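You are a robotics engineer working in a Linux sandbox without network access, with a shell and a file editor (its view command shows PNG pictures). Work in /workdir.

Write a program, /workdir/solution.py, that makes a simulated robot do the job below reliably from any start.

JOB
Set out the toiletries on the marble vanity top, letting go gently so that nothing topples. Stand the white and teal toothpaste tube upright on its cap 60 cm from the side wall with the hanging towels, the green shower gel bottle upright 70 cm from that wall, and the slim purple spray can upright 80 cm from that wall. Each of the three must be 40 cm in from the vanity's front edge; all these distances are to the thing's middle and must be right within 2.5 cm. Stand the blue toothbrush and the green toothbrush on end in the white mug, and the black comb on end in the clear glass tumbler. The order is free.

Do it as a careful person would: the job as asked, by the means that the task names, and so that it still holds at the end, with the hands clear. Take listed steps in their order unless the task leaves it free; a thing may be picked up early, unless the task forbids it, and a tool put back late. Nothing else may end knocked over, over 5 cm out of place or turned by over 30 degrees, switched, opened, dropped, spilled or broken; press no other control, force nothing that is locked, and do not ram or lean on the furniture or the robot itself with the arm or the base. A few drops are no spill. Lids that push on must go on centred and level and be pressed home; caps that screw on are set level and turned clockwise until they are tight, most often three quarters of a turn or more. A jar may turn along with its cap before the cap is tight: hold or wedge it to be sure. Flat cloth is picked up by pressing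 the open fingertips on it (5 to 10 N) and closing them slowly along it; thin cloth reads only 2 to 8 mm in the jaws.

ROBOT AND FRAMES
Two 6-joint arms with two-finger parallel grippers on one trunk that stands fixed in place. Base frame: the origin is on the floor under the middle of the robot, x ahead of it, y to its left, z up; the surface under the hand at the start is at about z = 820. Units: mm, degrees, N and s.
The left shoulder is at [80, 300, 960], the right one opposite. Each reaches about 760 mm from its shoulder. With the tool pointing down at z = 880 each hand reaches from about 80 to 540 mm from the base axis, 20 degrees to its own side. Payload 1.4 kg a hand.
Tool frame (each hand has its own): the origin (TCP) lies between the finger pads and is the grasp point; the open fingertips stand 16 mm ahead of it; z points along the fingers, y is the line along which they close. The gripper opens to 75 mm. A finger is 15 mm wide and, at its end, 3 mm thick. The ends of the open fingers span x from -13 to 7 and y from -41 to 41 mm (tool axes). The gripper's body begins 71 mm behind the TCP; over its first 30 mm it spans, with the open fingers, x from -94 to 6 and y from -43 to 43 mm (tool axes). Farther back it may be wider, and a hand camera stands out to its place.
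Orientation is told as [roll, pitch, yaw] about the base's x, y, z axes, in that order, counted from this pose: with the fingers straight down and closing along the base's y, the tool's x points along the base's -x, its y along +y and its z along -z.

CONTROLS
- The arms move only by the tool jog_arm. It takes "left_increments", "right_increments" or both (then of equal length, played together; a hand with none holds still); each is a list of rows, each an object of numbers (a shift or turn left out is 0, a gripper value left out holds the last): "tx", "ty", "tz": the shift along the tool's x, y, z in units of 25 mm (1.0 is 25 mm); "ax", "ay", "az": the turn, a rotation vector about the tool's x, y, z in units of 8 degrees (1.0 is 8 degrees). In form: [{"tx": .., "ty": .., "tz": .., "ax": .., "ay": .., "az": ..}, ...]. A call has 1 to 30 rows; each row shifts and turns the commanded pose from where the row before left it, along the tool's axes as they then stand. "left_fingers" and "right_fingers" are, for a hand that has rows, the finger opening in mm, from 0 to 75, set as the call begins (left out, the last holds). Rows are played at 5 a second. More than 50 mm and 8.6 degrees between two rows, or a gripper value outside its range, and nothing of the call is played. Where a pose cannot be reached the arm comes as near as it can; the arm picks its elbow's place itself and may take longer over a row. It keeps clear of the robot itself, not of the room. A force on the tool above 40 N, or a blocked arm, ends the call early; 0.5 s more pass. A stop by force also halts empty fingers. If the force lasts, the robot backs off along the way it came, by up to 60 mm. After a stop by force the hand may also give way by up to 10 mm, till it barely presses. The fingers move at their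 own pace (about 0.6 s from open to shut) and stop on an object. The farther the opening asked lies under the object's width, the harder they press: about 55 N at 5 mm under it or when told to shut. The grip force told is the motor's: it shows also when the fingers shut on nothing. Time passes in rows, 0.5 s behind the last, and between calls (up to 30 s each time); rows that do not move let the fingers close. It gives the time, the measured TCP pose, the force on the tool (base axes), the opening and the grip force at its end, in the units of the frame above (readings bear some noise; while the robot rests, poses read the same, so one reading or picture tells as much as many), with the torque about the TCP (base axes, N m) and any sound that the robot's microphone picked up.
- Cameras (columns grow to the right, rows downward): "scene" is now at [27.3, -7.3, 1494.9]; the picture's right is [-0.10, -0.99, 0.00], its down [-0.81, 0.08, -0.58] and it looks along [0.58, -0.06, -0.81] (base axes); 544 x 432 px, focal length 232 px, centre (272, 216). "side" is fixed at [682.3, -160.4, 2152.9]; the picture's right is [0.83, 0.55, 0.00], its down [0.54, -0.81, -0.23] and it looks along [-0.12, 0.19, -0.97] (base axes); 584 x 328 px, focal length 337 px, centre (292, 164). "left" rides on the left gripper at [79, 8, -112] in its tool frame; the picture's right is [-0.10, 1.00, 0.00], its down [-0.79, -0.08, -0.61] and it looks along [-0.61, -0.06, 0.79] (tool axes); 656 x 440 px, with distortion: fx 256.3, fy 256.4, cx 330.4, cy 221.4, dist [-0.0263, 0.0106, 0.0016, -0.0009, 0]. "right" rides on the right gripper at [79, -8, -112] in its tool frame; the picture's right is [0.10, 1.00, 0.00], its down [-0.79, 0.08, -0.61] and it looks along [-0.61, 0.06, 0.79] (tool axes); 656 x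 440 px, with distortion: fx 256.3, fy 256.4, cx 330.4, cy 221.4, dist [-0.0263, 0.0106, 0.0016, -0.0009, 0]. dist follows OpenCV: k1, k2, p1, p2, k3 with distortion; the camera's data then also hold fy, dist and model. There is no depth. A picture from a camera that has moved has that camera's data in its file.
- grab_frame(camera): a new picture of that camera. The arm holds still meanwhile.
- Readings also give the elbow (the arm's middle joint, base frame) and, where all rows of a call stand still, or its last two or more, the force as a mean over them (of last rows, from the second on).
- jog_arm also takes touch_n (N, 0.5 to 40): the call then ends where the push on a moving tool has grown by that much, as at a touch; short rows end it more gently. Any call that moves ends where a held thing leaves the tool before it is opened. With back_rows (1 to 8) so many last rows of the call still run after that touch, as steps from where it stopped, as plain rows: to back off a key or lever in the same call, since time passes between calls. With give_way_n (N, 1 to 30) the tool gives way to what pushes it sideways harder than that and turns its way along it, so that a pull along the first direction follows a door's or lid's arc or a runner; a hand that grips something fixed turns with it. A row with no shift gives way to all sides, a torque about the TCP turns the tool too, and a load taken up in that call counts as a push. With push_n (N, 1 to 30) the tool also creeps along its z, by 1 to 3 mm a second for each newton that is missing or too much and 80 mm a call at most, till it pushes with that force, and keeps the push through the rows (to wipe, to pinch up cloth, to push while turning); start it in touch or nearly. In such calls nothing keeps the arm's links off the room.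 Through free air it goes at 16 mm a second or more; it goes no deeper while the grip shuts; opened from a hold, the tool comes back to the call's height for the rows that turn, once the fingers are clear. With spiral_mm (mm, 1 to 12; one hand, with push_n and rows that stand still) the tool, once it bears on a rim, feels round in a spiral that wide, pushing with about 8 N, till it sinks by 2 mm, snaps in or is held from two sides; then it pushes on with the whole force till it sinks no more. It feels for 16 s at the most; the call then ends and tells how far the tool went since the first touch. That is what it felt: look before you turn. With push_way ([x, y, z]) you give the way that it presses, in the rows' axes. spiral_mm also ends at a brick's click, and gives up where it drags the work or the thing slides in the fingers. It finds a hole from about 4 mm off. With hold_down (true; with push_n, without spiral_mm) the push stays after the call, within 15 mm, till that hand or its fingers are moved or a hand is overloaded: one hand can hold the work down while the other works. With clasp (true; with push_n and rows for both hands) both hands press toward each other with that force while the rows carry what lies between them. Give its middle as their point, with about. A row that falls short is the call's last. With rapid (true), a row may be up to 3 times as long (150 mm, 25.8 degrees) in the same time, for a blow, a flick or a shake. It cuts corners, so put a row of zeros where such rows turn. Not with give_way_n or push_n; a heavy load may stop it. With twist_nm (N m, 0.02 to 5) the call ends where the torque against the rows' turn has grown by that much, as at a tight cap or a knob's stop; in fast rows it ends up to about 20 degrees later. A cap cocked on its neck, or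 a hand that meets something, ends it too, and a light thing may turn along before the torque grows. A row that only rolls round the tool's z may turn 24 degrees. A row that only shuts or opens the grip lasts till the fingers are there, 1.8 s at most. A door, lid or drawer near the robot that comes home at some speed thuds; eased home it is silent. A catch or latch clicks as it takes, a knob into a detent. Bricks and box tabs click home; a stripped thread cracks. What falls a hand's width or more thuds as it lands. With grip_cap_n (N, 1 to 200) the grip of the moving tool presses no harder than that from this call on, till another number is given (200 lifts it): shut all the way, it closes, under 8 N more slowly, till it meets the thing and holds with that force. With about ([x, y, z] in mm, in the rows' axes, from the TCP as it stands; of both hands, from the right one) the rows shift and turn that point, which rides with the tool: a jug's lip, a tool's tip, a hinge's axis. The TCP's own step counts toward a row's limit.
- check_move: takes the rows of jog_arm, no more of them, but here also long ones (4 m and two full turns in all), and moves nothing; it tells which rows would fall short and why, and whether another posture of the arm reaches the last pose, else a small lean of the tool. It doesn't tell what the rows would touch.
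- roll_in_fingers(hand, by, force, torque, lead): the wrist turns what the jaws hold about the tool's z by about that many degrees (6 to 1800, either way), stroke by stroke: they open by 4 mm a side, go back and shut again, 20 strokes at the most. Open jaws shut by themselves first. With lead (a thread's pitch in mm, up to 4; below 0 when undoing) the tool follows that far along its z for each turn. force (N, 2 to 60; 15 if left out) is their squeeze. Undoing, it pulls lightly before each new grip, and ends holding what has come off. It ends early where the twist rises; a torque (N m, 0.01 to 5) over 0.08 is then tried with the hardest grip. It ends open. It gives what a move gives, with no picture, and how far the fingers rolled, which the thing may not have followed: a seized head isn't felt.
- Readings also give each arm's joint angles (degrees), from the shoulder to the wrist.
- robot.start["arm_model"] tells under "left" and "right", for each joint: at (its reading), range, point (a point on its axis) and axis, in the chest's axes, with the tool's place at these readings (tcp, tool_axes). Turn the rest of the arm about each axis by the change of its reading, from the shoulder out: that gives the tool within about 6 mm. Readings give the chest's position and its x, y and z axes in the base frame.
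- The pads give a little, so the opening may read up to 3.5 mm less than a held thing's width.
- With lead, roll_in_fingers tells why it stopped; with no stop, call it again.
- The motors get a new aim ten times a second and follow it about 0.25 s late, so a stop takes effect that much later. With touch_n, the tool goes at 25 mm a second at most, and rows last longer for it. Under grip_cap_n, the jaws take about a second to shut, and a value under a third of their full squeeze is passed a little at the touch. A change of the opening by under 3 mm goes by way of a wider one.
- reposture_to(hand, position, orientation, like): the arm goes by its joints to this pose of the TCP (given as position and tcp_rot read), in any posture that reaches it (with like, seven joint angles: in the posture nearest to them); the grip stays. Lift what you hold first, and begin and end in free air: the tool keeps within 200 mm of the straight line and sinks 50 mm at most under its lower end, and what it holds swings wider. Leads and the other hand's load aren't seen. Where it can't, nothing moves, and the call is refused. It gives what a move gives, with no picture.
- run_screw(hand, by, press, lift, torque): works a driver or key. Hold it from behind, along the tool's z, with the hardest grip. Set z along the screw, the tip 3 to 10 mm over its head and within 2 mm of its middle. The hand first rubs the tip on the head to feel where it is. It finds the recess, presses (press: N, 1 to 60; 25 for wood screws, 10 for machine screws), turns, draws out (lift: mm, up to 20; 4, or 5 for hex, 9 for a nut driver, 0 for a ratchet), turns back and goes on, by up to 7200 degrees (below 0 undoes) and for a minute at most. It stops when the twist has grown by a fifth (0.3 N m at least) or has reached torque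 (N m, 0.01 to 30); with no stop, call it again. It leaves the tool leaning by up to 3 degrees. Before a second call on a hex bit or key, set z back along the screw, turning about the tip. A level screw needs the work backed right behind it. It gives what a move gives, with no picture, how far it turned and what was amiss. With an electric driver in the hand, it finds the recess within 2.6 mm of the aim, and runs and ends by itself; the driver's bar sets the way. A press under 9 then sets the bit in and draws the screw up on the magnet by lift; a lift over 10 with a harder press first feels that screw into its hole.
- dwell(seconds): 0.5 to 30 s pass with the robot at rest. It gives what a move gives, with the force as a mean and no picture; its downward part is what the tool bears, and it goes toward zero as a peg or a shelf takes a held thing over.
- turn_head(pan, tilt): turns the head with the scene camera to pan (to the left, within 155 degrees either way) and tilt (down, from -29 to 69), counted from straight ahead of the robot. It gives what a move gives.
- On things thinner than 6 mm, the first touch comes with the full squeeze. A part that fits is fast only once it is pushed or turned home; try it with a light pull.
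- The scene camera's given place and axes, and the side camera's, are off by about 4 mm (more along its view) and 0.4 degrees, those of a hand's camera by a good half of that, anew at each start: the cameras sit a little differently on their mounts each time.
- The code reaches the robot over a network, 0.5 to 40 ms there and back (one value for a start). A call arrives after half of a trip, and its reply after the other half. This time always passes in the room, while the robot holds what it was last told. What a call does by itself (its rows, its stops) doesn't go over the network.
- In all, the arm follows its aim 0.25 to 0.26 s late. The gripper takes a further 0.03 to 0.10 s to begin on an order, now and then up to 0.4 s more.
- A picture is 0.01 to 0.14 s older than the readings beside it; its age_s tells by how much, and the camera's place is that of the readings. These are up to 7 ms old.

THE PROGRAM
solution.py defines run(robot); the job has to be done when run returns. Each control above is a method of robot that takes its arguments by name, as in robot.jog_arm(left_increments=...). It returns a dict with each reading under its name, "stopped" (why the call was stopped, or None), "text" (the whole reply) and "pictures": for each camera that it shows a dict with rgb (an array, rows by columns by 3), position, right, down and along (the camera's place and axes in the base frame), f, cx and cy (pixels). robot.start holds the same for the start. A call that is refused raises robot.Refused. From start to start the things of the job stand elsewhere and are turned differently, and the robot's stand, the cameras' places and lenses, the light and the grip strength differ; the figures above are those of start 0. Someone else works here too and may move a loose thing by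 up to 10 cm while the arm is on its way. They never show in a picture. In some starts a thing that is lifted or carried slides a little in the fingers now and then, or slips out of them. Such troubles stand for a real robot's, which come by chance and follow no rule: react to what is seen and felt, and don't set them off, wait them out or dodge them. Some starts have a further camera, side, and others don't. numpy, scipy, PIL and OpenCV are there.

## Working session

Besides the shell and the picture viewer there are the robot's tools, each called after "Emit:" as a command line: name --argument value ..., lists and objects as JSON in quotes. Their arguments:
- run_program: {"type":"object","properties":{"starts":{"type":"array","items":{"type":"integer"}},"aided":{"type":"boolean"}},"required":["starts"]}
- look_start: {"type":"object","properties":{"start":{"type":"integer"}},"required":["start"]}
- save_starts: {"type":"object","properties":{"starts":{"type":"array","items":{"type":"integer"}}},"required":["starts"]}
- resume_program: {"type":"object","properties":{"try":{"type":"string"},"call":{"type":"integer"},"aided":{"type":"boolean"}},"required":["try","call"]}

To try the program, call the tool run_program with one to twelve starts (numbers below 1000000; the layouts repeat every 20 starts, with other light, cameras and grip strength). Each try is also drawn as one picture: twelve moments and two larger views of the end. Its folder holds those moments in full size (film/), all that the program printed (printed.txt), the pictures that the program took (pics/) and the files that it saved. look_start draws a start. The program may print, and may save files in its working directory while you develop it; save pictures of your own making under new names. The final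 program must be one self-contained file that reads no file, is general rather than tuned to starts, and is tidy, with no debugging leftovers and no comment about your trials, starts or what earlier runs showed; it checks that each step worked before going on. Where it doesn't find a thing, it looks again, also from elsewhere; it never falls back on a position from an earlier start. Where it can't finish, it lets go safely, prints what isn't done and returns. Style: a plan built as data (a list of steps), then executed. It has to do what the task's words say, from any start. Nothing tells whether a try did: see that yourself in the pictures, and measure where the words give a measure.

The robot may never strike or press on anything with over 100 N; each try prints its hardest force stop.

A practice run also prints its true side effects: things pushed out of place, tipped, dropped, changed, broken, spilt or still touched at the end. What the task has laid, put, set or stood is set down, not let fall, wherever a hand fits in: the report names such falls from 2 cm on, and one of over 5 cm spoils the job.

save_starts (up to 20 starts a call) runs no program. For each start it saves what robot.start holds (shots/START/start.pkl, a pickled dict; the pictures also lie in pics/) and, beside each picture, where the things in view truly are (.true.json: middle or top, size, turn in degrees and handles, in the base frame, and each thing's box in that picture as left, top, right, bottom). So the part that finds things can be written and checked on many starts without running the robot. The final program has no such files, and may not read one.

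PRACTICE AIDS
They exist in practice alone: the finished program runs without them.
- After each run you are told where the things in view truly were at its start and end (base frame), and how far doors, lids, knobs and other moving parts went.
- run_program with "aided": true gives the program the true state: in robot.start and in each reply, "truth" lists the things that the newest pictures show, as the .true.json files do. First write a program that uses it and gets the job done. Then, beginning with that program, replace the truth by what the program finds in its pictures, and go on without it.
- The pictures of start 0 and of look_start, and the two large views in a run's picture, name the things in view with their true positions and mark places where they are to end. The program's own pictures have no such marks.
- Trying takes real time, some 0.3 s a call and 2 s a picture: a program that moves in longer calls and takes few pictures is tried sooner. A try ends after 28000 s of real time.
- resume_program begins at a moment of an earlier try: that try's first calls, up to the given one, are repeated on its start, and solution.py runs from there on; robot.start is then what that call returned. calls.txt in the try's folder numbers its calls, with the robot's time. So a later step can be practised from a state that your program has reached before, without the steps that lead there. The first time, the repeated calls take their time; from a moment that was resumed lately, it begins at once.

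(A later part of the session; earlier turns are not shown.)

```bash
cd /workdir; cat src/h_work.py
```

```text
# ---------------------------------------------------------------- doing the job

WALL_LOOKS = [(55, 35), (35, 40)]               # the head's pan and tilt
TOP_LOOKS = [(25, 48), (-22, 50), (3, 48)]
NOTICEABLE = 16.0                               # a shift that is more than the error of a look from afar
MOST_TRANSFERS = 40
MOST_TROUBLES = 6                               # with one thing
MOST_SLIDE = 30.0                               # of a thing between the fingers
FAR_VANTAGES = (130, 100, 170), (100, 130, 165)     # how far behind and above a grip the hand goes to look
NEAR_VANTAGES = (100, 125), (25, 45, 70)


class Worker:
    """Does the job's steps one by one, and checks each."""

    def __init__(self, robot):
        self.arms = [Arm(robot, "left"), Arm(robot, "right")]
        self.eyes = Eyes(robot, self.arms)
        self.planners = [Planner(self.arms), Planner(self.arms, bold=True)]
        self.world = None
        self.grip = None                        # the tool's pose in the frame of the thing that it holds
        self.troubles = Counter()

    # -------- looking

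    def get_bearings(self):
        """Parks the arms, calibrates them and the head, measures the vanity and finds the things."""
        views = [self.eyes.from_head(*look) for look in WALL_LOOKS]
        for arm in self.arms:
            arm.follow([moved(arm.pose, 95 * UP), arm.rest])
        views += [self.eyes.from_head(*look) for look in TOP_LOOKS]
        self.eyes.head_error = calibrate_head(views)
        self.measure_vanity(views)
        for arm in self.arms:
            own = self.tour(arm)
            calibrate_arm(arm, own)
            views += own
        self.measure_vanity(views)
        for name, pose in find_anywhere(views, self.world, THINGS).items():
            self.note(views, name, pose)

    def tour(self, arm):
        """Views of the top from a hand that goes round high above it, and back to rest."""
        s = arm.sign
        poses = [shift(270, 210 * s, 1050) @ pointing(-25 * s, 74), shift(330, 210 * s, 1110) @ pointing(-40 * s, 35),
                 shift(380, 330 * s, 1140) @ pointing(0, 15)]
        if s > 0:
            beside_wall = shift(self.world.front + 60, self.world.left_wall - 300, 1080)
            poses += [beside_wall @ pointing(55, 48), moved(beside_wall, (-100, 0, 0)) @ pointing(50, 60)]
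        views = []
        for pose in poses + [arm.rest]:
            arm.follow([pose])
            views.append(self.eyes.from_hand(arm))
        return views

    def measure_vanity(self, views):
        front = find_edge(views, 0, 1, (150, 550), (-400, 600))
        if front is None:
            raise Trouble("the vanity's front edge is not to be seen")
        left = find_edge(views, 1, -1, (650, 1300), (front + 30, front + 600))
        right = find_edge(views, 1, 1, (-1000, -450), (front + 20, front + 400))
        if left is None:
            raise Trouble("the wall with the towels is not to be seen")
        self.world = World(front, left, -480 if right is None else right)

    def survey(self):
        """Parks the arms and checks where everything is. What is not plainly in its place is sought from all round."""
        self.park(*self.arms)
        views = [self.eyes.from_head(*look) for look in TOP_LOOKS] + [self.eyes.from_hand(arm) for arm in self.arms]
        if self.confirm(views, THINGS):
            views += [view for arm in self.arms for view in self.tour(arm)]
            doubtful = self.confirm(views, THINGS)
            found = find_anywhere(views, self.world, list(doubtful))
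            for name, before in doubtful.items():
                now = judged(sights_of(views, self.world, name), name, found[name]) if name in found else None
                if now and (before is None or now.score > 1.3 * before.score + 0.3 * now.seen * bool(self.world.cup_of(name))):
                    self.note(views, name, now.pose)
                elif before and before.quality < LEAST_QUALITY and SHAPES[name].grips and not self.world.cup_of(name):
                    self.world = self.world.without(name)

    def note(self, views, name, pose):
        """Takes down the pose of a thing that is found anew."""
        self.world = self.world.with_thing(name, pose)
        if name == "mug":
            self.world = self.world.with_thing(name, turn_to_handle(views, self.world))

    def confirm(self, views, names):
        """Refines the poses of things that show where they should be. Gives the others, with their best fits there."""
        doubtful = {}
        for name in names:
            find, cup = None, self.world.cup_of(name)
            if cup:
                find = find_in_cup(views, self.world, name, cup, self.world.things[name])
            elif name in self.world.things:
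                pose = rested(name, self.world.things[name])
                find = refine_resting(sights_of(views, self.world, name), name, pose, trust=0.1)
            if find and find.quality > LEAST_QUALITY:
                self.world = self.world.with_thing(name, find.pose)
            else:
                doubtful[name] = find
        return doubtful

    def locate(self, name, views):
        """Finds a thing at or near its last known pose. Gives its pose."""
        before = self.world.things[name]
        find = find_near(views, self.world, name, before)
        if find is None:
            raise Trouble(f"the {name} does not show where it should be")
        self.world = self.world.with_thing(name, find.pose)
        if distance(before, find.pose) > NOTICEABLE:
            self.note(views, name, find.pose)
        return self.world.things[name]

    def look_at(self, arm, name):
        """Views of a thing from a hand close by, and from elsewhere."""
        return [self.eyes.from_hand(arm), *self.eyes.from_elsewhere(arm, middle_of(name, self.world.things[name]))]

    def look_at_load(self, arm, name):
        """Sees how the hand holds a thing now. Gives the views."""
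        self.check_grip(arm, name)
        self.world = self.world.with_thing(name, arm.pose @ inverse(self.grip))
        views = self.look_at(arm, name)
        self.grip = find_grip(views, self.world, name, arm.pose, self.grip)
        self.world = self.world.with_thing(name, arm.pose @ inverse(self.grip))
        return views

    def has_moved(self, name, views):
        find = find_near(views, self.world, name, self.world.things[name])
        return find is not None and distance(find.pose, self.world.things[name]) > NOTICEABLE

    # -------- moving

    def surroundings(self, arm, held):
        """What the arm must mind besides the world: the thing that it holds, which may have slid, and the other arm."""
        return {"held": held and np.vstack(carry(inverse(self.grip) @ shift(z=[0, -MOST_SLIDE]), surface_of(held))),
                "others": [link for other in self.arms if other is not arm for link in other.links(other.pose)]}

    def travel(self, arm, target, held=None):
        """Goes to a pose by a clear way; held names what the hand carries."""
        upright = bool(held) and lean_of(arm.pose @ inverse(self.grip)) < 15 and lean_of(target @ inverse(self.grip)) < 5
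        path = find_path(self.world.without(held), arm, arm.pose, target, arm.opening, upright, **self.surroundings(arm, held))
        if path is None:
            raise Trouble(f"no clear way for the {arm.side} arm")
        arm.follow(path, loaded=bool(held))

    def park(self, *arms):
        for arm in arms:
            if distance(arm.pose, arm.rest) > 40:
                self.travel(arm, arm.rest)

    def go_to_vantage(self, arm, tool, held=None, vantages=FAR_VANTAGES):
        """Goes behind and above a tool pose, to where the hand's camera takes in what stands there, past what it holds."""
        back, up, pitch, aside, beside = grid(*vantages, (50, 42, 60), (0, -20, 20), (-120, 120) if held else [0])
        heading = turn("z", bearing(tool[:3, 2]) + aside)
        poses = shift(*place_of(tool)) @ heading @ shift(-back, beside, up) @ pointing(0, pitch)
        room = self.world.without(held).clearance(arm, poses, arm.opening, **self.surroundings(arm, held))
        room = np.minimum(room, 4 * arm.leeway(poses))
        merit = np.minimum(room, ENOUGH_ROOM) + 8 * arm.sees(poses, np.array([*place_of(tool)[:2], TOP - 25]))
        if room[merit.argmax()] > 5:
            self.travel(arm, poses[merit.argmax()], held)

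    def back_off(self, arm, name):
        """Draws the open hand straight back from a thing, as far as there is room."""
        way = arm.pose @ shift(z=-np.linspace(0.2, 1, 5) * standoff_from(self.world.things[name]))
        room = self.world.without(name).clearance(arm, way, arm.opening, meeting=dict.fromkeys([*SHAPES, "top"], FREELY))
        arm.settle(way[max(np.cumprod(room > -3).sum() - 1, 0)], within=12)

    # -------- picking and placing

    def find_as_planned(self, move):
        """Looks at the thing that is to be taken, and gives its pose."""
        pose = self.locate(move.thing, self.look_at(move.arm, move.thing))
        tool, planned = pose @ move.grip, move.start @ move.grip
        if distance(tool, planned) > 18 or np.linalg.norm(turn_between(tool, planned)) > (25 if stands(pose) else 10):
            raise Trouble(f"the {move.thing} is no longer as it was seen")
        return pose

    def check_unmoved(self, arm, name, tool):
        """A last look from right before a thing, which tells no more than whether it is still between the fingers."""
        pose = self.world.things[name]
        find = refine_resting(sights_of([self.eyes.from_hand(arm)], self.world, name), name, pose, trust=0.03)
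        if find.quality < 2 * LEAST_QUALITY or abs((inverse(tool) @ find.pose @ inverse(pose) @ tool)[1, 3]) > 10:
            raise Trouble(f"the {name} is no longer before the fingers")

    def grasp_standing(self, move):
        arm, name = move.arm, move.thing
        for vantages in (FAR_VANTAGES, NEAR_VANTAGES):
            self.go_to_vantage(arm, move.start @ move.grip, vantages=vantages)
            pose = self.find_as_planned(move)
        tool = moved(move.start @ move.grip, place_of(pose) - place_of(move.start))
        self.travel(arm, tool @ shift(z=-STANDOFF))
        arm.settle(tool @ shift(z=-STANDOFF), within=6)
        arm.settle(tool @ shift(z=-58), within=3)
        self.check_unmoved(arm, name, tool)
        arm.settle(tool)
        arm.grasp(SHAPES[name].force)

    def grasp_lying(self, move):
        arm, name = move.arm, move.thing
        before = move.start @ move.grip @ shift(z=-standoff_from(move.start))
        self.travel(arm, before)
        arm.settle(before, within=6)
        tool = self.find_as_planned(move) @ move.grip
        slant = abs(tool[2, 1]) * arm.opening / 2
        arm.settle(moved(tool, (12 + slant) * UP))
        self.check_unmoved(arm, name, tool)
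        if arm.lower(tool, 14 if tool[2, 3] < TOP + FINGERTIP + 3 else 0):
            arm.relax(press=9)
        arm.grasp(SHAPES[name].force, slant)

    def take(self, move):
        """Looks at a thing on the way to it, grasps it and lifts it."""
        arm, name = move.arm, move.thing
        self.world = self.world.with_thing(name, move.start)
        arm.set_fingers(opening_for(name, move.grip))
        (self.grasp_standing if stands(move.start) else self.grasp_lying)(move)
        grip = inverse(self.world.things[name]) @ arm.pose
        self.grip = grip @ shift(y=(inverse(grip) @ shift(z=grip[2, 3]))[1, 3])
        self.check_grip(arm, name)
        arm.lift(LIFT)
        self.check_grip(arm, name)

    def holds(self, arm, name):
        width = width_between_fingers(name, self.grip)
        return max(0.35 * width - 3, 1.0) < arm.opening < width + 14

    def check_grip(self, arm, name):
        if not self.holds(arm, name):
            raise Trouble(f"the fingers stand at {arm.opening:.0f} mm and do not hold the {name}")

    def go_over(self, arm, name, goals, goal):
        above = moved(goal, goals.height_to_clear * UP) @ self.grip
        if distance(arm.pose, above) > 12 or np.linalg.norm(turn_between(arm.pose, above)) > 5:
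            self.travel(arm, above, name)
        arm.settle(above, within=2.5)
        self.check_grip(arm, name)

    def line_up(self, arm, name, goals, goal):
        """Brings a slim thing over its goal, and sees that grip and cup are as thought. Gives the goal."""
        cup_unsure = bool(goals.cup)
        for _ in range(5):
            if cup_unsure:
                self.go_to_vantage(arm, goal @ self.grip, name)
                views = self.look_at_load(arm, name)
                self.locate(goals.cup, views)
                self.confirm(views, self.world.contents(goals.cup))
                goal = self.best_goal(arm, name, goals)
            self.go_over(arm, name, goals, goal)
            grip, views = self.grip, self.look_at_load(arm, name)
            cup_unsure = goals.cup and self.has_moved(goals.cup, views)
            if not cup_unsure and distance(grip, self.grip) < 9 and np.linalg.norm(turn_between(grip, self.grip)) < 6:
                return goal
            goal = self.best_goal(arm, name, goals)
        raise Trouble(f"the {name} or its goal does not keep still")

    def best_goal(self, arm, name, goals):
        for planner in self.planners:
            if best := planner.best_goal(self.world, arm, name, self.grip, goals):
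                return best[0]
        raise Trouble(f"the {name} cannot be set down as it is held now")

    def put(self, arm, name, goals):
        """Carries a held thing to its goal, sets it down by feel and lets go. One that has slid is down sooner."""
        goal = self.best_goal(arm, name, goals)
        for too_high in (12, 22, 35) if goals.cup else (45,):
            if not SHAPES[name].stands:
                goal = self.line_up(arm, name, goals, goal)
            self.go_over(arm, name, goals, goal)
            if not arm.lower(goal @ self.grip, 25):
                raise Trouble(f"the {name} meets nothing to stand on")
            self.check_grip(arm, name)
            if arm.pose[2, 3] - (goal @ self.grip)[2, 3] < too_high:
                return self.let_go(arm, name, goals.cup)
            arm.lift(goals.height_to_clear + (goal @ self.grip)[2, 3] - arm.pose[2, 3])
        raise Trouble(f"the {name} meets something before it is down")

    def let_go(self, arm, name, cup=None):
        """Opens the hand gently, draws it back and looks how the thing has come to rest."""
        pose, opening = arm.pose @ inverse(self.grip), opening_for(name, self.grip, cup)
        arm.relax()
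        arm.set_fingers(arm.opening + 6, SHAPES[name].force, rows=3)
        arm.set_fingers(opening, rows=3)
        tool, self.grip, self.world = arm.pose, None, self.world.with_thing(name, pose)
        self.back_off(arm, name)
        if stands(pose):
            self.go_to_vantage(arm, tool)
        views = self.look_at(arm, name)
        if not cup:
            self.locate(name, views)
        elif self.confirm(views, self.world.contents(cup)):
            raise Trouble(f"the {name} does not show plainly in the {cup}")

    def recover(self, move):
        """Frees the hand: what it still holds is set down where there is room, at best where it came from."""
        arm, name = move.arm, move.thing
        if self.grip is not None:
            self.world = self.world.with_thing(name, move.start)
            for goals in [goals_as(move.start), *goals_aside(self.world, name)[:12]]:
                if self.grip is not None and self.holds(arm, name):
                    with suppress(Trouble):
                        self.put(arm, name, goals)
        if self.grip is not None:
            if self.holds(arm, name):
                arm.lower(moved(arm.pose, (TOP - arm.pose[2, 3]) * UP), 0)
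            self.world = self.world.with_thing(name, rested(name, arm.pose @ inverse(self.grip)))
            self.grip = None
            arm.set_fingers(opening_for(name, move.grip))
        if distance(arm.pose, self.world.things[name] @ move.grip) < STANDOFF:
            self.back_off(arm, name)

    def carry_out(self, move):
        try:
            self.park(*(arm for arm in self.arms if arm is not move.arm))
            self.take(move)
            self.put(move.arm, move.thing, move.goals)
        except Trouble as trouble:
            print(f"Trouble with the {move.thing}: {trouble}.")
            self.troubles[move.thing] += 1
            with suppress(Trouble):
                self.recover(move)
            self.survey()

    # -------- the job

    def is_done(self, step):
        if step.cup:
            return self.world.cup_of(step.thing) == step.cup
        pose = self.world.things.get(step.thing)
        return pose is not None and stands(pose) and np.abs(place_of(pose) - self.world.spot(step))[:2].max() < 0.68 * TOLERANCE

    def can_try(self, step):
        return (not self.is_done(step) and self.troubles[step.thing] < MOST_TROUBLES and not self.world.cup_of(step.thing)
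                and all(name in self.world.things for name in (step.thing, step.cup) if name))

    def work_through(self, steps):
        """Does what is left of the steps, until a fresh look at the whole top shows nothing more to do."""
        surveyed = False
        for _ in range(MOST_TRANSFERS):
            left = [step for step in steps if self.can_try(step)]
            move = next(filter(None, (planner.next_transfer(self.world, left) for planner in self.planners)), None)
            if move:
                self.carry_out(move)
            elif surveyed:
                return
            else:
                self.survey()
            surveyed = not move
        self.park(*self.arms)


def run(robot):
    worker = Worker(robot)
    try:
        worker.get_bearings()
        worker.work_through(JOB)
    except Trouble as trouble:
        print(f"Stopped: {trouble}.")
    left = [step.thing for step in JOB if worker.world is None or not worker.is_done(step)]
    print("Not done: " + ", ".join(left) + "." if left else "All six things are in their places.")
```

```bash
cd /workdir; cat src/e_world.py; cat dev/mock.py; cat dev/par.sh
```

```text
# ---------------------------------------------------------------- room to move

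FAR_ENOUGH = 30.0       # greater gaps are not told apart
FREELY = 100.0          # the allowance for what is meant to be touched


def gap_to_capsule(points, a, b, radius):
    way = np.asarray(b - a)[..., None, :]
    points = points - a[..., None, :]
    share = np.clip((points * way).sum(-1) / ((way * way).sum(-1) + 1e-9), 0, 1)
    return np.linalg.norm(points - share[..., None] * way, axis=-1) - radius


def gap_to_thing(points, name, pose):
    """Distance of points from a thing, whose section is taken as a box with rounded corners."""
    shape = SHAPES[name]
    x, y, z = np.moveaxis((points - place_of(pose)) @ pose[:3, :3], -1, 0)
    half_width, half_depth = shape.section(z)
    rounding = np.minimum(half_width, half_depth) * (0.6 if shape.boxy else 1)
    x, y = np.abs(x) - half_width + rounding, np.abs(y) - half_depth + rounding
    side = np.hypot(np.maximum(x, 0), np.maximum(y, 0)) - rounding
    end = np.abs(z - shape.height / 2) - shape.height / 2
    return np.hypot(np.maximum(side, 0), np.maximum(end, 0)) + np.minimum(np.maximum(side, end), 0)


def surface_of(name, spacing=22.0):
    """Points round a thing's sides, in its own frame."""
    shape = SHAPES[name]
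    height, around = grid(np.linspace(0, shape.height, int(shape.height / spacing) + 2), np.arange(8) * np.pi / 4)
    a, b = shape.section(height)
    return np.stack([a * np.cos(around), b * np.sin(around), height], -1)


@dataclass
class World:
    """What is known of the vanity, and where the things on it are."""
    front: float
    left_wall: float
    right_wall: float
    things: dict = field(default_factory=dict)

    @property
    def corners(self):
        """Of the top: the near right one and the far left one."""
        return np.array([self.front + 5, self.right_wall + 30]), np.array([self.front + 600, self.left_wall - 30])

    def with_thing(self, name, pose):
        """The world with a thing at a new pose; what stands in a cup goes with it."""
        along = {inner: moved(self.things[inner], place_of(pose) - place_of(self.things[name])) for inner in self.contents(name)}
        return replace(self, things={**self.things, **along, name: pose})

    def without(self, *names):
        return replace(self, things={name: pose for name, pose in self.things.items() if name not in names})

    def cup_of(self, name):
        """The name of the cup in which a thing stands, or None."""
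        pose = self.things.get(name)
        if pose is not None and not SHAPES[name].stands and stands(pose):
            for cup, at in self.things.items():
                if SHAPES[cup].floor and distance(pose, at) < SHAPES[cup].half[0] + 5:
                    return cup
        return None

    def contents(self, cup):
        return [name for name in self.things if cup and self.cup_of(name) == cup]

    def spot(self, step):
        return np.array([self.front + step.from_edge, self.left_wall - step.from_wall, TOP])

    def gaps(self, arm, tools, opening, held=None, meeting=None, others=()):
        """The gaps between the arm and what is round it: a row for each tool pose, a column for each obstacle.

        held gives points on what the hand holds, in the tool's frame. meeting names what the fingers and
        these points may touch, with the mm to add to their gaps from it. others are capsules to keep clear of.
        """
        meeting = meeting or {}
        shoulder, elbow, wrist = np.moveaxis(arm.chain(arm.joints_for(tools))[1], -2, 0)
        tips = np.vstack([*both_fingers(FINGER_POINTS, opening), *([] if held is None else [held])])
        hand = carry(tools, np.vstack([tips, HAND_POINTS]))
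        motors = carry(tools, np.array([(-44, 0, -130), -TCP_FROM_WRIST]))
        forearm = wrist[:, None] + np.linspace(0, 1, 5)[:, None] * (elbow - wrist)[:, None]
        points = np.concatenate([hand, motors, forearm], 1)
        radius = np.concatenate([np.zeros(hand.shape[1]), [32, 38, 45, 38, 38, 38, 55]])
        x, y, z = np.moveaxis(points, -1, 0).copy()
        at_tips, body = np.arange(len(radius)) < len(tips), hand[:, len(tips):]
        top = np.maximum(z - TOP, self.front - x) + at_tips * meeting.get("top", 0)
        walls_and_trunk = np.minimum.reduce([self.left_wall - y, y - self.right_wall, np.maximum(x - 150, z - 900)])
        columns = [(top - radius).min(1), (walls_and_trunk - radius).min(1), gap_to_capsule(body, shoulder, elbow, 40).min(1),
                   gap_to_capsule(body, arm.base - 80 * UP, arm.base, 50).min(1)]

        def keep_off(ends, thickness, gap_at, allowance=0):
            low, high = np.min(ends, 0) - thickness, np.max(ends, 0) + thickness
            reach = radius + FAR_ENOUGH
            near = (z < high[2] + reach) & (x > low[0] - reach) & (x < high[0] + reach)
            near &= (y > low[1] - reach) & (y < high[1] + reach)
            rows, parts = near.nonzero()
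            columns.append(np.full(len(tools), FAR_ENOUGH))
            np.minimum.at(columns[-1], rows, gap_at(points[near]) + allowance * at_tips[parts] - radius[parts])

        handle = {"handle": handle_of(self.things["mug"])} if "mug" in self.things else {}
        for name, pose in (self.things | handle).items():
            keep_off(carry(pose, np.outer((0, SHAPES[name].height), UP)), SHAPES[name].half.max(),
                     lambda near: gap_to_thing(near, name, pose), meeting.get(name, 0))
        for a, b, thickness in others:
            keep_off([a, b], thickness, lambda near: gap_to_capsule(near, a, b, thickness))
        return np.minimum(np.column_stack(columns), FAR_ENOUGH)

    def clearance(self, arm, tools, opening, **around):
        """For each tool pose, the least of its gaps; far below 0 if it is out of reach."""
        leeway = arm.leeway(tools)
        result = np.minimum(leeway, 0) - 100
        if (leeway > 0).any():
            result[leeway > 0] = self.gaps(arm, tools[leeway > 0], opening, **around).min(1)
        return result


def find_path(world, arm, start, end, opening, upright, **around):
    """Poses that lead from start to end by straight, clear ways, or None. A load stays over the top if it can."""
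    nodes = [start, end]
    for pose in (start, end):
        swing = arm.swing_to(place_of(pose))
        inward = -turn("z", swing)[:3, 0]
        for back, height, aside in itertools.product((0, 70, 150, 240), (0, 50, 130, 230), (0, -110, 110)):
            via = moved(pose, back * inward + height * UP + aside * np.cross(UP, inward))
            now = arm.swing_to(place_of(via))
            if not aside:
                nodes.append(via)
            if upright:
                nodes.append(shift(*place_of(via)) @ turn("z", now - bearing(pose[:3, 2])) @ moved(pose, -place_of(pose)))
            elif height > 50:
                nodes.extend(shift(*place_of(via)) @ pointing(now, pitch) for pitch in (20, 55))

    def gaps_at(tools):
        return np.column_stack([FAR_ENOUGH + 20 * np.minimum(arm.leeway(tools), 0), world.gaps(arm, tools, opening, **around)])

    nodes = np.array(nodes)
    gaps = gaps_at(nodes)
    over_top = around["held"] is None or nodes[:, 0, 3] > world.front + 40
    for margin, allowed in ((22, over_top), (10, over_top), (6, True)):
        keep = (gaps.min(1) > margin) & allowed | (np.arange(len(nodes)) < 2)
        path = shortest_path(nodes[keep], gaps[keep], margin, gaps_at)
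        if path is not None:
            return path
    return None


def shortest_path(nodes, gaps, margin, gaps_at):
    """A* from the first node to the second. A way keeps the margin, but from what is nearer than that to its ends."""
    cosine = (np.einsum("aij,bij->ab", nodes[:, :3, :3], nodes[:, :3, :3]) - 1) / 2
    length = distance(nodes[:, None], nodes[None]) + 1.5 * np.degrees(np.arccos(np.clip(cosine, -1, 1)))
    queue, paths = [(0.0, 0.0, 0, None)], {}
    for _ in range(2500):
        if not queue:
            break
        _, cost, node, parent = heapq.heappop(queue)
        if node in paths:
            continue
        if parent is not None:
            shares = np.linspace(0, 1, int(length[parent, node] / 18) + 3)[1:-1]
            widening = 0.15 * length[parent, node] * shares[:, None] - 3
            needed = np.minimum(margin, np.minimum(gaps[parent] + widening, gaps[node] + widening[::-1]))
            if (gaps_at(blend(nodes[parent], nodes[node], shares)) < needed).any():
                continue
        paths[node] = [] if parent is None else paths[parent] + [nodes[node]]
        if node == 1:
            return paths[node]
        for other in set(range(len(nodes))) - set(paths):
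            so_far = cost + length[node, other] + 40
            heapq.heappush(queue, (so_far + 1.3 * length[other, 1], so_far, other, node))
    return None
"""Kinematic mock: runs the Worker with truth-based eyes. usage: mock.py N... ; env EV=topple|move|none, V=1"""
import os, sol
from t_plan import *
EV=os.environ.get('EV','none'); V=os.environ.get('V')
class Mock:
    class Refused(Exception): pass
    def __init__(s,n):
        r,s.w=load(n%20); s.w.things.setdefault('nail brush',shift(s.w.front+300,650,TOP)@turn('z',90)); s.start=r.start; s.rng=np.random.default_rng(n); s.arms={h:Arm(r,h) for h in('left','right')}
        s.cmd={h:a.aim.copy() for h,a in s.arms.items()}; s.at=dict(s.cmd); s.gap=dict(left=75.,right=75.); s.held={}; s.calls=0; s.hits={}; s.events=[]; s.victim=JOB[n//20%3].thing if EV=='topple' else JOB[s.rng.integers(6)].thing
    def reading(s,stopped=None):
        r=dict(stopped=stopped)
        for h,p in s.at.items():
            r[h+'_position']=place_of(p); r[h+'_tcp_rot']=Rotation.from_matrix((p@DOWN)[:3,:3]).as_euler('xyz',degrees=True); r[h+'_finger_gap']=s.gap[h]
        return r
    def drop(s,n,p):
        for c in('mug','tumbler'):
            if not SHAPES[n].stands and stands(p) and distance(p,s.w.things[c])<45:
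                c=place_of(s.w.things[c]); u=p[:3,2]*(1,1,0); u/=np.linalg.norm(u); k=s.rng.uniform(0,28)
                return shift(*(c-k*u+8*UP))@leaning_along((k+28)*u+87*UP)@turn('z',bearing(u)+90)
        return rested(n,p)
    def scatter(s,n,p,lie,spread):
        for _ in range(200):
            c=place_of(p)*(1,1,0)+s.rng.normal(size=3)*(spread,spread,0)
            q=shift(*c)@turn('z',s.rng.uniform(0,360))@(lying(n)@shift(z=mark_of(n)) if lie else shift(z=TOP))
            pts=carry(q,surface_of(n))
            if min(gap_to_thing(pts,o,a).min() for o,a in s.w.without(n).things.items())>8 and pts[:,0].min()>s.w.front: return q
        return rested(n,p)
    def jog_arm(s,**k):
        s.calls+=1; h='left' if 'left_increments' in k else 'right'; arm=s.arms[h]; f=k.get(h+'_fingers')
        if f is not None:
            if h in s.held and f>s.gap[h]+3:
                n,g=s.held.pop(h); s.w.things[n]=s.drop(n,s.w.things[n])
            s.gap[h]=f or s.gap[h]
        for row in k[h+'_increments']:
            s.cmd[h]=s.cmd[h]@shift(*(25*row[a] for a in('tx','ty','tz')))@twist(np.array([8*row[a] for a in('ax','ay','az')]))
            t=arm.true_from_read(s.cmd[h]); low=carry(t,np.vstack(both_fingers(FINGER[:4],s.gap[h])))[:,2].min()-TOP
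            if h in s.held:
                n,g=s.held[h]; low=min(low,carry(t@g,surface_of(n))[:,2].min()-TOP-(6 if stands(t@g) and not SHAPES[n].stands else 0))
            t=moved(t,max(-low,0)*UP); s.at[h]=arm.read_from_true(t); n=None
            if h in s.held: n,g=s.held[h]; s.w.things[n]=t@g
            W=s.w.without(n); G=W.gaps(arm,t[None],max(s.gap[h],12),held=n and carry(g,surface_of(n)))[0]
            for o,gap in zip(['top','wall','self','base',*W.things,'handle'],G):
                if gap<0 and o!='top' and not (n and o in('mug','tumbler')) and not(o==s.target and gap>-9): s.hits[o]=min(s.hits.get(o,0),int(gap))
            if EV=='topple' and n==s.victim and not s.events and t[2,3]>s.z0+30 and s.rng.random()<.15:
                s.held.pop(h); s.gap[h]=0; s.w.things[n]=s.scatter(n,s.w.things[n],True,15); s.events.append((n,middle_of(n,s.w.things[n])[:2].round(),int(bearing(s.w.things[n][:3,2])))); s.cmd[h]=s.at[h]; return s.reading('slip')
            if EV=='move' and not s.events and s.target==s.victim and distance(t,s.w.things[s.victim])<330:
                p=s.w.things[s.victim]; s.w.things[s.victim]=s.scatter(s.victim,p,not stands(p),50); s.events.append(s.victim)
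        if f==0:
            s.gap[h]=0
            for n,p in s.w.things.items():
                if SHAPES[n].grips and gap_to_thing(place_of(t)[None],n,p)[0]<16:
                    if SHAPES[n].either_end and p[:3,2]@t[:3,0]>0: p=p@shift(z=SHAPES[n].height)@turn('x',180)
                    s.held[h]=(n,inverse(t)@p); s.gap[h]=float(width_between_fingers(n,inverse(p)@t)); s.z0=t[2,3]
        return s.reading()
def play(n):
    M=Mock(n); M.target=None; rng=M.rng
    noisy=lambda name: moved(M.w.things[name],rng.normal(size=3)*(1.5,1.5,0))
    class FakeEyes:
        def __init__(s,*a): pass
        from_head=from_hand=lambda s,*a: None
        from_elsewhere=lambda s,*a: []
    close=lambda name,guess: Find(noisy(name),.6,1) if np.linalg.norm(middle_of(name,guess)-middle_of(name,M.w.things[name]))<35 else Find(guess,.02,1)
    def near(v,w,name,guess):
        p=noisy(name)
        if SHAPES[name].either_end and p[:3,2]@guess[:3,2]<0: p=p@shift(z=SHAPES[name].height)@turn('x',180)
        if not SHAPES[name].flat and stands(p) or stands(p) and p[:3,0]@guess[:3,0]<0: p=p@turn('z',bearing(guess[:3,0])-bearing(p[:3,0]) if not SHAPES[name].flat else 180)
        return Find(p,.6,1)
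    sol.__dict__.update(Eyes=FakeEyes,calibrate_head=lambda v:0,calibrate_arm=lambda *a:0,sights_of=lambda *a:0,find_near=near,
        find_edge=lambda v,ax,sg,*a: M.w.front if ax==0 else M.w.left_wall if sg<0 else M.w.right_wall,
        find_anywhere=lambda v,w,names:{k:noisy(k) for k in names if not M.w.cup_of(k)},turn_to_handle=lambda v,w:M.w.things['mug'],
        judged=lambda s,name,p:Find(p,.6,1),refine_resting=lambda s,name,p,**k:close(name,p),find_in_cup=lambda v,w,name,cup,g:Find(noisy(name),.6,1) if M.w.cup_of(name) else Find(g,.02,1),
        find_grip=lambda v,w,name,tool,grip:grip)
    log=[]; sol.print=lambda *a:log.append(' '.join(map(str,a)).replace('Trouble with the ','T:'))
    def carry_out(self,m):
        M.target=m.thing; log.append('%s%s%d'%(m.thing[:3],m.arm.side[0].upper(),m.ease)); 
        if V: print(log[-1],place_of(m.start@m.grip),bearing((m.start@m.grip)[:3,2]),lean_of(m.start@m.grip)-90,'->',place_of(m.goal),lean_of(m.goal),M.hits)
        return CO(self,m)
    Worker.carry_out=carry_out; t=time.time(); sol.run(M)
    print(n,'t%d c%d'%(time.time()-t,M.calls),M.events or '',M.hits or '',' '.join(log).replace('All six things are in their places.','OK'),flush=True)
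CO=Worker.carry_out
for n in map(int,sys.argv[1:]): play(n)
#!/bin/bash
# usage: par.sh script args...  (splits args over two processes)
s=$1; shift; n=$#; h=$(( (n+1)/2 ))
OMP_NUM_THREADS=1 OPENBLAS_NUM_THREADS=1 python $s "${@:1:$h}" > /tmp/a.txt 2>&1 &
OMP_NUM_THREADS=1 OPENBLAS_NUM_THREADS=1 python $s "${@:$((h+1))}" > /tmp/b.txt 2>&1; wait; cat /tmp/a.txt /tmp/b.txt
```

```bash
cd /workdir/dev; cat ed.py; cat log.py; cat build.py; cat t_plan.py; cat res.py
```

```text
class Ed:
    def __init__(s,name):
        import glob
        s.p=glob.glob(f'/workdir/src/{name}*.py')[0]; s.s=open(s.p).read()
    def rep(s,a,b):
        assert s.s.count(a)==1,(s.s.count(a),a)
        s.s=s.s.replace(a,b); open(s.p,'w').write(s.s); return s
    def between(s,a,b,new):
        i=s.s.index(a); j=s.s.index(b,i) if b else len(s.s)
        s.s=s.s[:i]+new+s.s[j:]; open(s.p,'w').write(s.s); return s
import pickle, time, traceback
np.set_printoptions(precision=1, suppress=True, linewidth=200)
LOG, SHOTS, STATE = open("log.txt", "w"), [], {"truth": [], "now": [], "t": 0, "n": 0, "last": {}}
_print = print
JOGS = open("jogs.txt", "w")
from collections import defaultdict
COST = defaultdict(lambda: np.zeros(4))


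def say(*a):
    _print("%4.0f #%d" % (STATE["t"], STATE["n"]), *a, file=LOG, flush=True)


def print(*a):
    say("PRINT", *a)
    _print(*a)


def ints(v):
    return ",".join("%d" % round(x) for x in np.ravel(v))


class Proxy:
    def __init__(self, robot):
        self._r, self.start, self.Refused = robot, robot.start, robot.Refused

    def __getattr__(self, name):
        def call(**kw):
            t0 = time.time()
            r = getattr(self._r, name)(**kw)
            COST[name] += np.array([1, time.time() - t0, len(kw.get("left_increments", kw.get("right_increments", ()))), len(r.get("pictures", ()))])
            STATE["t"] = r.get("t", STATE["t"])
            STATE["n"] += 1
            if name == "jog_arm":
                STATE["now"] = []
                side = "left" if "left_increments" in kw else "right"
                _print("#%d %s rows %d read %s rot %s q %s F %s gap %.1f" % (STATE["n"], side[0], len(kw[side + "_increments"]), ints(r[side + "_position"]), ints(r[side + "_tcp_rot"]),
                       ints(r[side + "_joint angles"]), ints(r[side + "_wrist_force"]), r[side + "_finger_gap"]), end=" ", file=JOGS)
            if name == "grab_frame":
                STATE["truth"] = r.get("truth", [])
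                STATE["now"] = STATE["now"] + STATE["truth"]
                for t in STATE["truth"]:
                    if t["name"] in TRUE_NAMES and t["name"] != "toothbrush":
                        old = STATE["last"].get(t["name"])
                        if old and t["name"] in ("mug", "tumbler", "nail brush") and np.linalg.norm(np.subtract(old["centre"], t["centre"])) > 3:
                            say("   ** moved", t["name"], old["centre"], t["centre"])
                        STATE["last"][t["name"]] = t
            odd = {k: v for k, v in r.items() if any(w in k for w in ("sound", "heard", "reach")) or (k == "stopped" and v)}
            if odd:
                say("   !!", name, odd)
            if name == "jog_arm" and not odd and any(w in r["text"] for w in ("thud", "click", "slip", "left the")):
                say("   !!text", r["text"][-300:])
            return r
        return call


def spy(cls, name, after):
    old = cls[name] if isinstance(cls, dict) else getattr(cls, name)

    def new(*a, **k):
        out = old(*a, **k)
        try:
            after(out, *a, **k)
        except Exception:
            say("HOOK", traceback.format_exc()[-200:])
        return out
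    cls.__setitem__(name, new) if isinstance(cls, dict) else setattr(cls, name, new)


def keep_view(view, self, *a):
    w = STATE.get("worker")
    view.index = len(SHOTS)
    SHOTS.append(dict(png=cv2.imencode(".png", view.rgb)[1], free=np.packbits(view.free > 0.5), focal=view.focal, centre=view.centre, pose=view.pose,
                      read_pose=view.read_pose, arm=view.arm and view.arm.side, truth=STATE["truth"], t=STATE["t"], n=STATE["n"],
                      tools=[(a.pose, a.opening) for a in self.arms]))


FITS = []


def note(kind, views, world, name, pose, text, **more):
    FITS.append(dict(kind=kind, views=[v.index for v in views], world=dict(world.__dict__), name=name, pose=pose, **more))
    truth = [t for v in views[::-1] for t in SHOTS[v.index]["truth"]]
    say("   %s[%d] %s" % (kind, len(FITS) - 1, name[:5]), "v%d" % len(views), "NONE" if pose is None else "err " + pose_error(name, pose, truth), text)


def grip_note(out, views, world, name, tool, grip):
    truth = [t for v in views for t in SHOTS[v.index]["truth"]]
    note("grip", views, world, name, tool @ inverse(out), "was " + pose_error(name, tool @ inverse(grip), truth), tool=tool, grip=grip)


def all_note(out, views, world, names):
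    truth = [t for v in views for t in SHOTS[v.index]["truth"]]
    FITS.append(dict(kind="all", views=[v.index for v in views], world=dict(world.__dict__), names=names))
    if any(t["name"] == "vanity top" for t in truth):
        say("room", ints(np.array([world.front, world.left_wall, world.right_wall]) - true_room(truth)))
    say("   all[%d]" % (len(FITS) - 1), " | ".join(n[:3] + " " + (pose_error(n, out[n], truth) if n in out else "NONE") for n in names if n != "basin"))


G = globals()
spy(Eyes, "from_hand", keep_view)
spy(Eyes, "from_head", keep_view)
spy(G, "find_near", lambda out, views, world, name, guess: note("near", views, world, name, out and out.pose, out and "q%d s%.1f d%d" % (100 * out.quality, out.seen, distance(out.pose, guess)), guess=guess))
spy(G, "find_in_cup", lambda out, views, world, name, cup, guess: note("cup", views, world, name, out.pose, "q%d s%.1f" % (100 * out.quality, out.seen), guess=guess, cup=cup))
spy(G, "find_grip", grip_note)
spy(G, "turn_to_handle", lambda out, views, world: note("handle", views, world, "mug", out, ""))
spy(G, "find_anywhere", all_note)
spy(Worker, "confirm", lambda out, s, views, names: out and say("   doubtful", {n: f and round(float(f.quality), 2) for n, f in out.items()}))
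spy(Arm, "lower", lambda out, s, t, b: say("   lower", out, "miss", ints(place_of(s.pose) - place_of(t)), ints(turn_between(t, s.pose)), "lag", ints(place_of(s.read_pose()) - place_of(s.aim)), "F", ints(s.reading[s.side + "_wrist_force"])))
spy(Arm, "play", lambda out, s, *a, **k: _print("lag", ints(place_of(s.read_pose()) - place_of(s.aim)), "aimq", ints(s.joints_for(s.aim)), file=JOGS, flush=True))
spy(G, "find_path", lambda out, world, arm, start, end, *a, **k: _print("PATH", ints(place_of(start)), out and [ints(place_of(p)) + " %d/%d" % (bearing(p[:3, 2]), lean_of(p) - 90) for p in out], file=JOGS))
spy(Arm, "grasp", lambda out, s, *a: say("   grasp", s.opening, "z%.0f" % s.pose[2, 3]))
spy(Arm, "settle", lambda out, s, t, within=2, **k: say("   settle miss", ints(place_of(s.pose) - place_of(t)), ints(turn_between(t, s.pose))) if distance(s.pose, t) > 2 + within else None)
_carry_out, _init, _run = Worker.carry_out, Worker.__init__, run


def carry_out(self, m):
    a, b = m.start @ m.grip, m.goal @ m.grip
    say("MOVE", m.thing, m.arm.side, "%.0f/%.0f" % (m.ease, m.merit), ints(place_of(a)), "%d/%d" % (bearing(a[:3, 2]), lean_of(a) - 90), "->", ints(place_of(b)), "%d/%d" % (bearing(b[:3, 2]), lean_of(b) - 90), m.goals.cup)
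    return _carry_out(self, m)


def init(self, robot):
    STATE["worker"] = self
    _init(self, robot)


Worker.carry_out, Worker.__init__ = carry_out, init


def run(robot):
    t0 = time.time()
    try:
        _run(Proxy(robot))
    except Exception:
        say(traceback.format_exc())
        _print(traceback.format_exc()[-400:])
    w = STATE["worker"]
    say("END real %.0f s" % (time.time() - t0), {k: ints(v) for k, v in COST.items()})
    arms = [dict(offsets=a.offsets, sag=a.sag, mount=a.mount, mount_error=a.mount_error) for a in w.arms]
    pickle.dump(dict(shots=SHOTS, fits=FITS, arms=arms, head_error=w.eyes.head_error, world=w.world and dict(w.world.__dict__)), open("log.pkl", "wb"))
import glob,sys
parts=sorted(glob.glob('/workdir/src/*.py'))
text=''.join(open(p).read().rstrip('\n')+'\n\n\n' for p in parts).rstrip('\n')+'\n'
open('/workdir/dev/sol.py','w').write(text)
if len(sys.argv)>1:
    hook=''.join('\n\n'+open('/workdir/dev/'+h+'.py').read() for h in sys.argv[1:] if h!='final')
    open('/workdir/solution.py','w').write(text+hook)
print(len(text.splitlines()),'lines')
import sys,pickle,time,json,glob; sys.path.insert(0,'/workdir/dev')
from sol import *
exec(open('/workdir/dev/truthlib.py').read())
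np.set_printoptions(precision=1,suppress=True,linewidth=200)
class R: pass
def load(s):
    r=R(); r.start=pickle.load(open(f'/workdir/shots/{s}/start.pkl','rb'))
    truth={}
    for f in glob.glob(f'/workdir/shots/{s}/pics/*.true.json'):
        for t in (lambda j: j["things"] if isinstance(j,dict) else j)(json.load(open(f))): truth[t['name'],str(t.get('centre'))]=t
    truth=list(truth.values()); w=World(*true_room(truth),true_things(truth))
    w.things['basin']=shift(w.front+430,w.left_wall-1140,TOP)
    return r,w
if __name__=='__main__':
  for s in map(int,sys.argv[1:]):
    r,w=load(s); arms=[Arm(r,h) for h in ('left','right')]; t=time.time(); left=list(JOB); line=''
    for _ in range(12):
        if not left: break
        T=Planner(arms).next_transfer(w,left); bold=T is None
        T=T or Planner(arms,True).next_transfer(w,left)
        if T is None: line+=' STUCK'; break
        a=T.start@T.grip; b=T.goal@T.grip; st=[x for x in left if x.thing==T.thing][0]
        goal=T.goal
        if T.goals.cup:
            c=place_of(w.things[T.goals.cup]); u=goal[:3,2]*(1,1,0); u/=np.linalg.norm(u); k=30 if 'tooth' in T.thing else 24
            goal=shift(*(c-k*u+8*UP))@leaning_along(2*k*u+87*UP)@turn('z',bearing(u)+90)
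        done=T.goals.cup or (not st.cup and np.linalg.norm(place_of(goal)-w.spot(st))<1)
        if st.cup or not done or T.merit<20: line+=' %s%s%s %s %d/%d h%d p%d;'%('BOLD ' if bold else '','' if done else '*',T.thing[:3],T.arm.side[0],T.ease,T.merit,T.grip[2,3],round(lean_of(a)-90))
        if done: left.remove(st)
        w=w.with_thing(T.thing,goal)
    print(s,'t%d'%(time.time()-t),line,flush=True)
import sys,glob,re
# compact log view
for run in sys.argv[1:]:
    for d in sorted(glob.glob(f'/workdir/runs/{run}*')):
        print('==',d.split('/')[-1])
        for l in open(d+'/log.txt'):
            l=re.sub(r'\s+',' ',l).strip()
            m=re.search(r'err (-?\d+),(-?\d+),(-?\d+)',l)
            if m and max(abs(int(x)) for x in m.groups())<9 and 'all[' not in l and not re.search(r' d([2-9]\d|\d\d\d)',l): continue
            m=re.search(r'lower True miss (-?\d+),(-?\d+),(-?\d+)',l)
            if m and abs(int(m.group(3)))<8: continue
            if ' grasp ' in l or 'handle[' in l or 'settle miss' in l: continue
            if 'MOVE' in l: l=re.sub(r' (\S+,\S+,\S+) \S+ -> .*',r' \1',l)
            print(l[:170])
```

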